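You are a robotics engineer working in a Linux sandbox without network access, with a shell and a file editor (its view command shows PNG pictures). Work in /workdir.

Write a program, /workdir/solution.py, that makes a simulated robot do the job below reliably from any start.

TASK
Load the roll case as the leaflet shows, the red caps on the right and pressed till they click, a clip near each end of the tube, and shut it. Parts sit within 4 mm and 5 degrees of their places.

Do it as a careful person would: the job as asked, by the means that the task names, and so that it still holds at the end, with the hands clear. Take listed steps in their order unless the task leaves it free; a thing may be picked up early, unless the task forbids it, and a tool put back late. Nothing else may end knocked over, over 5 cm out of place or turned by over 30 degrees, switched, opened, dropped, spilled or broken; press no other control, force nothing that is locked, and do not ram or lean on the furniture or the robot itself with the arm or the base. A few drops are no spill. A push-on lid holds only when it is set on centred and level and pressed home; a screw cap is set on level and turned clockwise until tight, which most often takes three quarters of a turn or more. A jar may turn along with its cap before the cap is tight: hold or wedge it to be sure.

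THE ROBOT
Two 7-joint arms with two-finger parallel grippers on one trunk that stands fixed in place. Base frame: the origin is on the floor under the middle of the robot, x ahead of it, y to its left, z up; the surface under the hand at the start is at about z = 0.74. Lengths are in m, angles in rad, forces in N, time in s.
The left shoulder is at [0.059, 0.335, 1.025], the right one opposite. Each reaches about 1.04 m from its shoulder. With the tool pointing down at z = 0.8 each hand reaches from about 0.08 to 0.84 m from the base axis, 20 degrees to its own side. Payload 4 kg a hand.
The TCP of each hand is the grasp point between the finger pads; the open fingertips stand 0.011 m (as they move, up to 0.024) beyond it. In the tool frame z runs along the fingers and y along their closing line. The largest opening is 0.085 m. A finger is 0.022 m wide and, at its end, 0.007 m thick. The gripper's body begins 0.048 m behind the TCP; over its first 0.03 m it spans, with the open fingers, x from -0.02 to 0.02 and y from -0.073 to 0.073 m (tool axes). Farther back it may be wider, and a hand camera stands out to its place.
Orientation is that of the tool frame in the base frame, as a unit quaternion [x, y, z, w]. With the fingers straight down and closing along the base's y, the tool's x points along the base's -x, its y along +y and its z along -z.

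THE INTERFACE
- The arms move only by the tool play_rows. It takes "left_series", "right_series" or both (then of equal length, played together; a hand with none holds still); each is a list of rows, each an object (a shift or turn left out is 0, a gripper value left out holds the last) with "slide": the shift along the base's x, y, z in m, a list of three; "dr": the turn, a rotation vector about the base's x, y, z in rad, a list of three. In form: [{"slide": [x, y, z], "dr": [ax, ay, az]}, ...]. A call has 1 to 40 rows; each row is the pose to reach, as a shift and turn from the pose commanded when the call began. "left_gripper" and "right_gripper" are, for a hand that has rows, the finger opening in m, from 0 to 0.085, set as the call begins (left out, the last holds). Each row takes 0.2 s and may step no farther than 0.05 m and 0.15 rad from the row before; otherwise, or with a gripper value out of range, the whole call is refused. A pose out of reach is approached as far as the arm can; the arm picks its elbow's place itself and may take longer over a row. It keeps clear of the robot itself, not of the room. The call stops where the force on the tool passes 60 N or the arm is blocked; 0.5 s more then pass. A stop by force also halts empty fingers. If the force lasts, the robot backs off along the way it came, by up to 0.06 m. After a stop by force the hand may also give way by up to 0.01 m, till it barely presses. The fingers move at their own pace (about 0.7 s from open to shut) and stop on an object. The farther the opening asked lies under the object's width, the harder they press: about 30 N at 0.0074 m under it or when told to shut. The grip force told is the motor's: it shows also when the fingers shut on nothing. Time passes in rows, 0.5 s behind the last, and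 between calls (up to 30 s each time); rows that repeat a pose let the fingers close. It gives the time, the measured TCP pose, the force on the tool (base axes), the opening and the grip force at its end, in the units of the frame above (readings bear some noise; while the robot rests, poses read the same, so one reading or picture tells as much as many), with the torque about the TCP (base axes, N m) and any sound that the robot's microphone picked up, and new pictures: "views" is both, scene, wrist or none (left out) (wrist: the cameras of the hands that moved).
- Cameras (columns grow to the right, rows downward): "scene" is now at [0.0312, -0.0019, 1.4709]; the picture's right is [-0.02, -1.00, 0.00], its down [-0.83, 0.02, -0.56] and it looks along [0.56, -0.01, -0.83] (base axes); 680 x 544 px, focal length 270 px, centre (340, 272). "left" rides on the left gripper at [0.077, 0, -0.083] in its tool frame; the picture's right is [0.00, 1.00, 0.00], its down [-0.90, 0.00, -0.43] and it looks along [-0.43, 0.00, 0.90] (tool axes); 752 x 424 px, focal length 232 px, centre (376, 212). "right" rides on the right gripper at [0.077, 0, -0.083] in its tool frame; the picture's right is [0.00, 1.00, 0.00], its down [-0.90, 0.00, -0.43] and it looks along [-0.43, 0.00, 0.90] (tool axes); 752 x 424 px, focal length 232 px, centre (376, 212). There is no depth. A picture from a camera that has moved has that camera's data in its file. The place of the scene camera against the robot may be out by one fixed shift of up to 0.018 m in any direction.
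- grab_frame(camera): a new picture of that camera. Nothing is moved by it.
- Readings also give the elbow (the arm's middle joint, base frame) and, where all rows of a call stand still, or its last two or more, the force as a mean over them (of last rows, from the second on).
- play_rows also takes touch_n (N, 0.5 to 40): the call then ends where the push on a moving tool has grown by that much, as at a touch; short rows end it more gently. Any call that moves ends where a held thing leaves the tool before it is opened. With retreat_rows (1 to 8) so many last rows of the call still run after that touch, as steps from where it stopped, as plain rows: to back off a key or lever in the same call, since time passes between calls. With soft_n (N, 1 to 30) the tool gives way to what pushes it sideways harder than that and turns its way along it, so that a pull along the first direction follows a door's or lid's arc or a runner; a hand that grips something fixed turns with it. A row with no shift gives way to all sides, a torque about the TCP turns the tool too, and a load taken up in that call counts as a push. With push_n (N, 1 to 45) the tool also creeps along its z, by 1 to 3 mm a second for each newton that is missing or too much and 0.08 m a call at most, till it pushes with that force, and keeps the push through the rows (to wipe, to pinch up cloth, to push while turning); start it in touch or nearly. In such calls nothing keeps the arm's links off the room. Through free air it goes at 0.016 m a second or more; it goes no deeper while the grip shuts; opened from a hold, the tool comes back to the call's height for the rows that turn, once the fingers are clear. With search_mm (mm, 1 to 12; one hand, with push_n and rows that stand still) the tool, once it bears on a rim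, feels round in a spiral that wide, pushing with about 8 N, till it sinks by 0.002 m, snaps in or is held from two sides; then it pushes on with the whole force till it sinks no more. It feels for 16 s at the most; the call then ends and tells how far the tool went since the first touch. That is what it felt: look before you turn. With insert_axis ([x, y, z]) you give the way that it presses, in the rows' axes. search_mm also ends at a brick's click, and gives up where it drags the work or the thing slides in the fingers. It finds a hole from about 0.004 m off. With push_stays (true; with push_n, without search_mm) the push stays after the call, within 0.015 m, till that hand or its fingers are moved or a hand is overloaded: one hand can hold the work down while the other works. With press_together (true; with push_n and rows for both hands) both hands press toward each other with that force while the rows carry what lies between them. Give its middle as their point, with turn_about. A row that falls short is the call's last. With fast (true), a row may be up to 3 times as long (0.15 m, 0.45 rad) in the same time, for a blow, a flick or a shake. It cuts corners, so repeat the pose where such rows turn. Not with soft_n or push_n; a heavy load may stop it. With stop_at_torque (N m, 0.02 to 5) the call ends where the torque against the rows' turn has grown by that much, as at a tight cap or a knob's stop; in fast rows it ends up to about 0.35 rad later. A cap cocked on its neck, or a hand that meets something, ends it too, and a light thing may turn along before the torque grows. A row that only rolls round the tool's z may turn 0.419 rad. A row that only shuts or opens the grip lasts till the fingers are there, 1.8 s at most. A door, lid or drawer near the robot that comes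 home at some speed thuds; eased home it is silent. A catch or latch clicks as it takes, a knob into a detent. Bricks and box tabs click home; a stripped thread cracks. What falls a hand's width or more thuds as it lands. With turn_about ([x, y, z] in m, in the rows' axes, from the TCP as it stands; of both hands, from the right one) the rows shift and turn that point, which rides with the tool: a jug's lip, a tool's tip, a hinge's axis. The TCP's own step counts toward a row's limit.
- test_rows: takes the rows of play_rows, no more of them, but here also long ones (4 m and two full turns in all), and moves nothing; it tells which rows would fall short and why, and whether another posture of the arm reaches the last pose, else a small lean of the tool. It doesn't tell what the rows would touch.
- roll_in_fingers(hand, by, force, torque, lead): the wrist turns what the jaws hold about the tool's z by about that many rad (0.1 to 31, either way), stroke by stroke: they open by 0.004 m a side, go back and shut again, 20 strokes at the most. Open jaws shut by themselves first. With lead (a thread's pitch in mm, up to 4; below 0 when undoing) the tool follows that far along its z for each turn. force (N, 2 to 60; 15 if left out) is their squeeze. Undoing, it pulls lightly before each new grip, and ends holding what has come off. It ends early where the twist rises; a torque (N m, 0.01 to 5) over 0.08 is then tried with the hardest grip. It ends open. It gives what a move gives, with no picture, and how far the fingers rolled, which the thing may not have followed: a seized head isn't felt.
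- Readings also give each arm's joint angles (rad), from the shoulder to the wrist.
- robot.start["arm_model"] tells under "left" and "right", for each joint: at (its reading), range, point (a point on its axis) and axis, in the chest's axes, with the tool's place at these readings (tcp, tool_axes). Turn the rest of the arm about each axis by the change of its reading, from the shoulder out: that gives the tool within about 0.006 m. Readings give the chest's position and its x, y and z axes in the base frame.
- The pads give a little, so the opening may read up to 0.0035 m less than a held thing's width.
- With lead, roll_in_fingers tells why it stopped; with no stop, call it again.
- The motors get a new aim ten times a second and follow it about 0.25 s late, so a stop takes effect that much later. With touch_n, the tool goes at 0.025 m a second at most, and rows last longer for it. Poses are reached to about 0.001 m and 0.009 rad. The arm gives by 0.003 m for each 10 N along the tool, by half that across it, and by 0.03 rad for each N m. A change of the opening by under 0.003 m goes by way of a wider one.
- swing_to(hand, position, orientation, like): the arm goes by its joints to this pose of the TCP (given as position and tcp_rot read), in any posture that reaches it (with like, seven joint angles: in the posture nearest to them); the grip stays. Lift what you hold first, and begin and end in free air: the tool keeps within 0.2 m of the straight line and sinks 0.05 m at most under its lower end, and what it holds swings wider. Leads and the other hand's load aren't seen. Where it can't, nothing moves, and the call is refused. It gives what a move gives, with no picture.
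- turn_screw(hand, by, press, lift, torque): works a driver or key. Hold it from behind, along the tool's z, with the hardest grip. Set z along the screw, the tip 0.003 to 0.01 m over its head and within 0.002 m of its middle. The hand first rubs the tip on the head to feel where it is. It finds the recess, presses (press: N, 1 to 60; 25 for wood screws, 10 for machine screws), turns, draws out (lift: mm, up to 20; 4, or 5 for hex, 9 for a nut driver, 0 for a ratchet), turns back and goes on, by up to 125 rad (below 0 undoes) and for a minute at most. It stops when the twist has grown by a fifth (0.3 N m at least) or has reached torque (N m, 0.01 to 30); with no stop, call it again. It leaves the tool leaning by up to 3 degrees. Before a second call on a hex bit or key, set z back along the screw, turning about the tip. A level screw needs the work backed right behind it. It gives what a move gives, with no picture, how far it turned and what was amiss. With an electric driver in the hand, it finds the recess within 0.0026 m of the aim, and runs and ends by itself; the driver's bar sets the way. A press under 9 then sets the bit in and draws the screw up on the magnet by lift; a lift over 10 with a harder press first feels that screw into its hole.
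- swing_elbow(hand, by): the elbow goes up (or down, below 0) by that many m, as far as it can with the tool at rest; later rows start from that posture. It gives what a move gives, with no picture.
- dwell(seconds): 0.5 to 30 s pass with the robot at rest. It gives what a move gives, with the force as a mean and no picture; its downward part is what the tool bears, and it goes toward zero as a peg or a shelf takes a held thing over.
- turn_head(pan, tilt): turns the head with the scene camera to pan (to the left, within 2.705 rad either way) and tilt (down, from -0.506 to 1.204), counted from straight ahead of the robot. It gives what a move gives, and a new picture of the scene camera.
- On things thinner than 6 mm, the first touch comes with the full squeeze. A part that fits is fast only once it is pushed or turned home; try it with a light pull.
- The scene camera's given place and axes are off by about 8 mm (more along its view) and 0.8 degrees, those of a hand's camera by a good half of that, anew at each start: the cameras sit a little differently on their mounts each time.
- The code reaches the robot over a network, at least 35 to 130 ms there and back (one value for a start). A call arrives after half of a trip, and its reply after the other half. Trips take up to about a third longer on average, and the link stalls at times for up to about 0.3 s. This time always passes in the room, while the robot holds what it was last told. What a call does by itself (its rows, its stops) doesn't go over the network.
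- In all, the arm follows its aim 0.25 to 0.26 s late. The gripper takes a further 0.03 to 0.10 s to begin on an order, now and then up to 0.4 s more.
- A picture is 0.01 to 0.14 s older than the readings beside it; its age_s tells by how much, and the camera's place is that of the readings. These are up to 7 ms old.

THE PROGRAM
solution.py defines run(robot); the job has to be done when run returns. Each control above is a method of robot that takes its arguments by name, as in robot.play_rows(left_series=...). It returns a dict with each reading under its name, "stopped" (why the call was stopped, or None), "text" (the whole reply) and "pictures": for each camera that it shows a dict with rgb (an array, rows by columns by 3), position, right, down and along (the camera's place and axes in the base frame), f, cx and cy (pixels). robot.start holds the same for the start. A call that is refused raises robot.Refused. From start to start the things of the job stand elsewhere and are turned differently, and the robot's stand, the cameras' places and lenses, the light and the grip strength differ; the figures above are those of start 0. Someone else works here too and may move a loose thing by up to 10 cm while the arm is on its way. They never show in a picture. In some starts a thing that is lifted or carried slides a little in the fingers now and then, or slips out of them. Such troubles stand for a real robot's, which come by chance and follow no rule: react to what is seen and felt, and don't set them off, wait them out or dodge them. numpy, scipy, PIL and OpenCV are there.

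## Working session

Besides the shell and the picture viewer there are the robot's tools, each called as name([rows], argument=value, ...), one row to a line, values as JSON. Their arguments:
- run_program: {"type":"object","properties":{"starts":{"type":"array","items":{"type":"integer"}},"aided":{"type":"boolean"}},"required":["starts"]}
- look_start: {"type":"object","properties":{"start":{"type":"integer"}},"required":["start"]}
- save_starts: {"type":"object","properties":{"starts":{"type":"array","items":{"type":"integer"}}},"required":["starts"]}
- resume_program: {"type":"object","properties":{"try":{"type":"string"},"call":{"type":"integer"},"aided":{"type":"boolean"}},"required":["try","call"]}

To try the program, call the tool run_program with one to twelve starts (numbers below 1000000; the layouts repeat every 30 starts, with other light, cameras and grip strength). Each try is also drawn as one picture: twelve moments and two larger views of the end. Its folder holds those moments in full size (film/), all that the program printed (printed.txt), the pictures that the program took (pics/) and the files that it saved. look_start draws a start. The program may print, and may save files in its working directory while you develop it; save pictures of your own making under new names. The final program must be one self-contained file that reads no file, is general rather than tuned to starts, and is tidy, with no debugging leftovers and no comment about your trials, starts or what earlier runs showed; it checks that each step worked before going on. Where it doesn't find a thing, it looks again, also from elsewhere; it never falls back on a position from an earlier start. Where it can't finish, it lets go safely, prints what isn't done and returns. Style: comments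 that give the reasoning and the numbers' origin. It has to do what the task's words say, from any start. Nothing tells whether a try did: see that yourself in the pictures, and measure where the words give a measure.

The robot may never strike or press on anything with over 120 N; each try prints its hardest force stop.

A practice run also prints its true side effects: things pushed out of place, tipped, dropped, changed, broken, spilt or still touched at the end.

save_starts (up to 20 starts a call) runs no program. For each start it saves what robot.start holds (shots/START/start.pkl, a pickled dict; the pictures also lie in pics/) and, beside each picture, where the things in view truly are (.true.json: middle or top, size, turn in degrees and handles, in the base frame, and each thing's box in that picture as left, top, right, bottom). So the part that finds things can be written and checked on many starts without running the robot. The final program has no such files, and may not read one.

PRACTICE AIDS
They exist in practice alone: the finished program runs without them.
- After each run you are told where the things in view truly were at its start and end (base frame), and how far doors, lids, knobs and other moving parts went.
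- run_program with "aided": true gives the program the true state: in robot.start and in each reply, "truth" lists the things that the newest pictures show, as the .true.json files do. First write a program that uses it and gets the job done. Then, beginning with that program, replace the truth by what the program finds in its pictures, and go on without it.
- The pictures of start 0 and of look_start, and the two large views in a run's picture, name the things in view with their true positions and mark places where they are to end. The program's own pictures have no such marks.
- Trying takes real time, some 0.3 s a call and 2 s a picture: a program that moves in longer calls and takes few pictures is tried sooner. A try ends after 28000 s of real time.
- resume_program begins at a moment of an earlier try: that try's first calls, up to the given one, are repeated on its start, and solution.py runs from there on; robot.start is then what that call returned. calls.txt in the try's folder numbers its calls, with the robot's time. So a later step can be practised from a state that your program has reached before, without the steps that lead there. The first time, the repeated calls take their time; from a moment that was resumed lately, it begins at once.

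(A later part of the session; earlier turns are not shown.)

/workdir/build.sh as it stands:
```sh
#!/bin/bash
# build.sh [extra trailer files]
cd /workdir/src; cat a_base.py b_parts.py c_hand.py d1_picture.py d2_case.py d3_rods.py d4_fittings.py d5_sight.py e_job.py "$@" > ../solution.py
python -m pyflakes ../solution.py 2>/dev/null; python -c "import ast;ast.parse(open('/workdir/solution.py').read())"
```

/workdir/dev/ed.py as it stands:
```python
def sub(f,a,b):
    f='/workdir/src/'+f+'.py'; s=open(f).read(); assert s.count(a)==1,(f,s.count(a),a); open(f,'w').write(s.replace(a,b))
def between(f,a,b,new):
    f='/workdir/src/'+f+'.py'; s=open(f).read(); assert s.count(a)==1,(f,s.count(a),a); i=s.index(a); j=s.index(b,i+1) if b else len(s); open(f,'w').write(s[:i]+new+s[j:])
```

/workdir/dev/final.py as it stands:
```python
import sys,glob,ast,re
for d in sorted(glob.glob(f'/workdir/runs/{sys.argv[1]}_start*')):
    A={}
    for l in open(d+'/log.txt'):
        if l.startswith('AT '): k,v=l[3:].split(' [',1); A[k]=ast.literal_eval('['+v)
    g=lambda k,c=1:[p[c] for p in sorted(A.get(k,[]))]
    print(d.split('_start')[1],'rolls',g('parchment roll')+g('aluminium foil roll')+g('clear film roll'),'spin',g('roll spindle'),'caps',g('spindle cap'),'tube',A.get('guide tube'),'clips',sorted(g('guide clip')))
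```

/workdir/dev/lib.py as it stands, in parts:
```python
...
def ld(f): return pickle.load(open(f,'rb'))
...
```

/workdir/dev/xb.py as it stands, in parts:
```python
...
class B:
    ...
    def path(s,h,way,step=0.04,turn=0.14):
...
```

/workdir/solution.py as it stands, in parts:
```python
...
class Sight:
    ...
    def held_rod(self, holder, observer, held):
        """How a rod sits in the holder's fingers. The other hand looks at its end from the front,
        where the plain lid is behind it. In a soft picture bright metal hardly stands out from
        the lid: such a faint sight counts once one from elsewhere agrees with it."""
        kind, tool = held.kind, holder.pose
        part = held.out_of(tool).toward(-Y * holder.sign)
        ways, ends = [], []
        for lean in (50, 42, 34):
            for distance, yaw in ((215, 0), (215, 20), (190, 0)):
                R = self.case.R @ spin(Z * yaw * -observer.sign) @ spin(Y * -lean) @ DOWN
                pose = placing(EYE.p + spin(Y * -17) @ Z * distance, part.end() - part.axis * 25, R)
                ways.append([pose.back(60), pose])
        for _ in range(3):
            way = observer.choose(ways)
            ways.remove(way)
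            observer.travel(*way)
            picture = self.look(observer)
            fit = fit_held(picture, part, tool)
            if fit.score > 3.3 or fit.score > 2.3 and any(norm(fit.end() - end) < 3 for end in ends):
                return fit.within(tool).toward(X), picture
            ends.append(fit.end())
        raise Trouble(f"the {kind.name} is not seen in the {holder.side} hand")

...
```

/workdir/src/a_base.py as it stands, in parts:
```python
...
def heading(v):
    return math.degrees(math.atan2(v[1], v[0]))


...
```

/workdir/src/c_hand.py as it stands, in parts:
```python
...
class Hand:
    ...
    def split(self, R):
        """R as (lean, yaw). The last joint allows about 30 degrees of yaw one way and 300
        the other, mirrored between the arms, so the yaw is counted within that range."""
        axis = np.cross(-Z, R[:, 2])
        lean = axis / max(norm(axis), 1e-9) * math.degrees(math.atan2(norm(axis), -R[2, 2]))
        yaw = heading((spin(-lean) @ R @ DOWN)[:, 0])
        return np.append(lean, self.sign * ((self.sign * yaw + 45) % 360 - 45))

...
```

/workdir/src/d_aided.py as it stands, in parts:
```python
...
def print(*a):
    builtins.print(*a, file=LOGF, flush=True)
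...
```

run_program(starts=[415,422,412,404], aided=true)

```text
start 415: the program ran to its end; ended at 1503 s after 1233 calls; force stops 0; side effects: none; picture: runs/051_start415/film.png
truly, at the start (base frame, m): roll case middle [0.517, -0.044, 0.774], turned -90.0 degrees; clear film roll middle [0.418, 0.3, 0.762], turned -86.0 degrees; aluminium foil roll middle [0.422, 0.23, 0.762], turned -86.0 degrees; parchment roll middle [0.414, 0.369, 0.763], turned -86.0 degrees; roll spindle middle [0.439, -0.27, 0.764], turned -89.0 degrees; roll spindle middle [0.439, -0.318, 0.764], turned -89.0 degrees; roll spindle middle [0.44, -0.366, 0.764], turned -89.0 degrees; guide tube middle [0.441, -0.414, 0.764], turned -89.0 degrees; guide clip middle [0.252, 0.134, 0.755], turned -176.0 degrees; guide clip middle [0.317, 0.039, 0.759], turned -89.0 degrees; spindle cap middle [0.318, -0.011, 0.754], turned 91.0 degrees; spindle cap middle [0.318, -0.059, 0.754], turned 91.0 degrees; spindle cap middle [0.267, -0.185, 0.75], turned 52.0 degrees; roll case lid middle [0.676, -0.043, 0.917], turned to 112.0 degrees (shut 0.0, open 112.0); spindle tray middle [0.44, -0.342, 0.752], turned -89.0 degrees; roll tray middle [0.418, 0.3, 0.745], turned -86.0 degrees
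truly, at the end (base frame, m): roll case middle [0.517, -0.045, 0.774], turned -89.0 degrees; clear film roll middle [0.48, -0.044, 0.777], turned 1.0 degrees; aluminium foil roll middle [0.538, -0.044, 0.777], turned 0.0 degrees; parchment roll middle [0.597, -0.044, 0.776], turned 1.0 degrees; roll spindle middle [0.596, -0.043, 0.784], turned -179.0 degrees; roll spindle middle [0.538, -0.044, 0.784], turned -179.0 degrees; roll spindle middle [0.48, -0.044, 0.784], turned -179.0 degrees; guide tube middle [0.428, -0.047, 0.792], turned -179.0 degrees; guide clip middle [0.429, -0.161, 0.791], turned -179.0 degrees; guide clip middle [0.427, 0.067, 0.791], turned 1.0 degrees; spindle cap middle [0.482, -0.217, 0.784], turned 1.0 degrees; spindle cap middle [0.54, -0.217, 0.784], turned 1.0 degrees; spindle cap middle [0.598, -0.216, 0.784], turned 1.0 degrees; red tea towel middle [0.358, -0.752, 0.758]; blue dish cloth middle [0.59, -0.747, 0.759]; spindle tray middle [0.44, -0.343, 0.752], turned -89.0 degrees
truly, parts that move: roll case lid turns from 0 (shut) to 112 (open) degrees: 112 at the start, -0 to 112 on the way, -0 at the end

start 422: the program ran to its end; ended at 1603 s after 1316 calls; force stops 0; side effects: none; picture: runs/051_start422/film.png
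truly, at the start (base frame, m): roll case middle [0.443, 0.05, 0.774], turned -92.0 degrees; clear film roll middle [0.417, 0.353, 0.762], turned -91.0 degrees; aluminium foil roll middle [0.416, 0.283, 0.762], turned -91.0 degrees; parchment roll middle [0.418, 0.423, 0.763], turned -91.0 degrees; roll spindle middle [0.443, -0.209, 0.764], turned -86.0 degrees; roll spindle middle [0.446, -0.257, 0.764], turned -86.0 degrees; roll spindle middle [0.449, -0.304, 0.764], turned -86.0 degrees; guide tube middle [0.452, -0.352, 0.764], turned -86.0 degrees; guide clip middle [0.255, 0.126, 0.759], turned -90.0 degrees; guide clip middle [0.255, 0.08, 0.759], turned -90.0 degrees; spindle cap middle [0.274, 0.033, 0.754], turned 47.0 degrees; spindle cap middle [0.238, -0.057, 0.754], turned -148.0 degrees; spindle cap middle [0.217, -0.144, 0.75], turned -145.0 degrees; roll tray middle [0.417, 0.353, 0.745], turned -91.0 degrees; spindle tray middle [0.448, -0.28, 0.752], turned -86.0 degrees; roll case lid middle [0.602, 0.045, 0.917], turned to 112.0 degrees (shut 0.0, open 112.0)
truly, at the end (base frame, m): roll case middle [0.444, 0.047, 0.774], turned -92.0 degrees; aluminium foil roll middle [0.464, 0.046, 0.777], turned -3.0 degrees; parchment roll middle [0.523, 0.044, 0.777], turned -2.0 degrees; roll spindle middle [0.523, 0.045, 0.784], turned 177.0 degrees; roll spindle middle [0.407, 0.05, 0.784], turned 177.0 degrees; roll spindle middle [0.465, 0.047, 0.784], turned 177.0 degrees; guide tube middle [0.355, 0.052, 0.792], turned 178.0 degrees; guide clip middle [0.35, -0.063, 0.791], turned 178.0 degrees; guide clip middle [0.36, 0.164, 0.791], turned -2.0 degrees; spindle cap middle [0.399, -0.123, 0.784], turned -3.0 degrees; spindle cap middle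 [0.457, -0.126, 0.784], turned 177.0 degrees; spindle cap middle [0.514, -0.128, 0.784], turned 177.0 degrees; red tea towel middle [0.308, -0.702, 0.758]; blue dish cloth middle [0.54, -0.698, 0.759]; roll tray middle [0.417, 0.353, 0.745], turned -91.0 degrees
truly, parts that move: roll case lid turns from 0 (shut) to 112 (open) degrees: 112 at the start, -0 to 112 on the way, -0 at the end

start 412: the program ran to its end; ended at 1368 s after 1070 calls; force stops 0; side effects: none; picture: runs/051_start412/film.png
truly, at the start (base frame, m): roll case middle [0.605, -0.116, 0.774], turned -93.0 degrees; clear film roll middle [0.576, 0.204, 0.762], turned -89.0 degrees; aluminium foil roll middle [0.577, 0.134, 0.762], turned -89.0 degrees; parchment roll middle [0.574, 0.274, 0.763], turned -89.0 degrees; roll spindle middle [0.581, -0.348, 0.764], turned -88.0 degrees; roll spindle middle [0.583, -0.396, 0.764], turned -88.0 degrees; roll spindle middle [0.585, -0.444, 0.764], turned -88.0 degrees; guide tube middle [0.587, -0.492, 0.764], turned -88.0 degrees; guide clip middle [0.42, 0.043, 0.755], turned -76.0 degrees; guide clip middle [0.418, -0.079, 0.759], turned -100.0 degrees; spindle cap middle [0.41, -0.128, 0.754], turned 80.0 degrees; spindle cap middle [0.401, -0.175, 0.754], turned 80.0 degrees; spindle cap middle [0.383, -0.228, 0.754], turned 47.0 degrees; roll case lid middle [0.763, -0.124, 0.917], turned to 112.0 degrees (shut 0.0, open 112.0); spindle tray middle [0.584, -0.419, 0.752], turned -88.0 degrees; roll tray middle [0.576, 0.204, 0.745], turned -89.0 degrees
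truly, at the end (base frame, m): roll case middle [0.605, -0.116, 0.774], turned -93.0 degrees; clear film roll middle [0.568, -0.114, 0.777], turned -3.0 degrees; aluminium foil roll middle [0.626, -0.117, 0.776], turned -3.0 degrees; parchment roll middle [0.684, -0.12, 0.777], turned -3.0 degrees; roll spindle middle [0.683, -0.119, 0.784], turned 177.0 degrees; roll spindle middle [0.625, -0.116, 0.784], turned 177.0 degrees; roll spindle middle [0.568, -0.113, 0.784], turned 177.0 degrees; guide tube middle [0.515, -0.111, 0.792], turned 177.0 degrees; guide clip middle [0.509, -0.226, 0.791], turned 177.0 degrees; guide clip middle [0.521, 0.001, 0.791], turned -3.0 degrees; spindle cap middle [0.558, -0.286, 0.784], turned 178.0 degrees; spindle cap middle [0.616, -0.289, 0.784], turned 177.0 degrees; spindle cap middle [0.673, -0.292, 0.784], turned 177.0 degrees; red tea towel middle [0.458, -0.852, 0.758]; spindle tray middle [0.583, -0.419, 0.752], turned -88.0 degrees
truly, parts that move: roll case lid turns from 0 (shut) to 112 (open) degrees: 112 at the start, -0 to 112 on the way, -0 at the end

start 404: the program ran to its end; ended at 1455 s after 1108 calls; force stops 0; side effects: none; picture: runs/051_start404/film.png
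truly, at the start (base frame, m): roll case middle [0.626, 0.025, 0.774], turned -102.0 degrees; clear film roll middle [0.572, 0.342, 0.762], turned -89.0 degrees; aluminium foil roll middle [0.573, 0.272, 0.762], turned -89.0 degrees; parchment roll middle [0.571, 0.412, 0.763], turned -89.0 degrees; roll spindle middle [0.551, -0.216, 0.764], turned -91.0 degrees; roll spindle middle [0.55, -0.264, 0.764], turned -91.0 degrees; roll spindle middle [0.549, -0.312, 0.764], turned -91.0 degrees; guide tube middle [0.547, -0.36, 0.764], turned -91.0 degrees; guide clip middle [0.361, 0.18, 0.755], turned 28.0 degrees; guide clip middle [0.431, 0.057, 0.759], turned -150.0 degrees; spindle cap middle [0.408, 0.012, 0.754], turned 91.0 degrees; spindle cap middle [0.409, -0.036, 0.754], turned 91.0 degrees; spindle cap middle [0.34, -0.101, 0.75], turned 89.0 degrees; roll tray middle [0.572, 0.342, 0.745], turned -89.0 degrees; fittings tray middle [0.408, 0.012, 0.745], turned -89.0 degrees; spindle tray middle [0.549, -0.287, 0.752], turned -91.0 degrees
truly, at the end (base frame, m): roll case middle [0.626, 0.025, 0.774], turned -102.0 degrees; clear film roll middle [0.59, 0.033, 0.777], turned -13.0 degrees; aluminium foil roll middle [0.646, 0.02, 0.777], turned -13.0 degrees; parchment roll middle [0.704, 0.008, 0.776], turned -12.0 degrees; roll spindle middle [0.704, 0.009, 0.784], turned 168.0 degrees; roll spindle middle [0.647, 0.021, 0.784], turned 167.0 degrees; roll spindle middle [0.591, 0.034, 0.784], turned 168.0 degrees; guide tube middle [0.54, 0.045, 0.792], turned 168.0 degrees; guide clip middle [0.516, -0.066, 0.791], turned 168.0 degrees; guide clip middle [0.564, 0.154, 0.791], turned 168.0 degrees; spindle cap middle [0.553, -0.135, 0.784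], turned -12.0 degrees; spindle cap middle [0.609, -0.147, 0.784], turned -13.0 degrees; spindle cap middle [0.667, -0.16, 0.784], turned -12.0 degrees; red tea towel middle [0.458, -0.702, 0.758]; blue dish cloth middle [0.69, -0.697, 0.759]
truly, parts that move: roll case lid turns from 0 (shut) to 112 (open) degrees: 112 at the start, -0 to 112 on the way, -0 at the end
```

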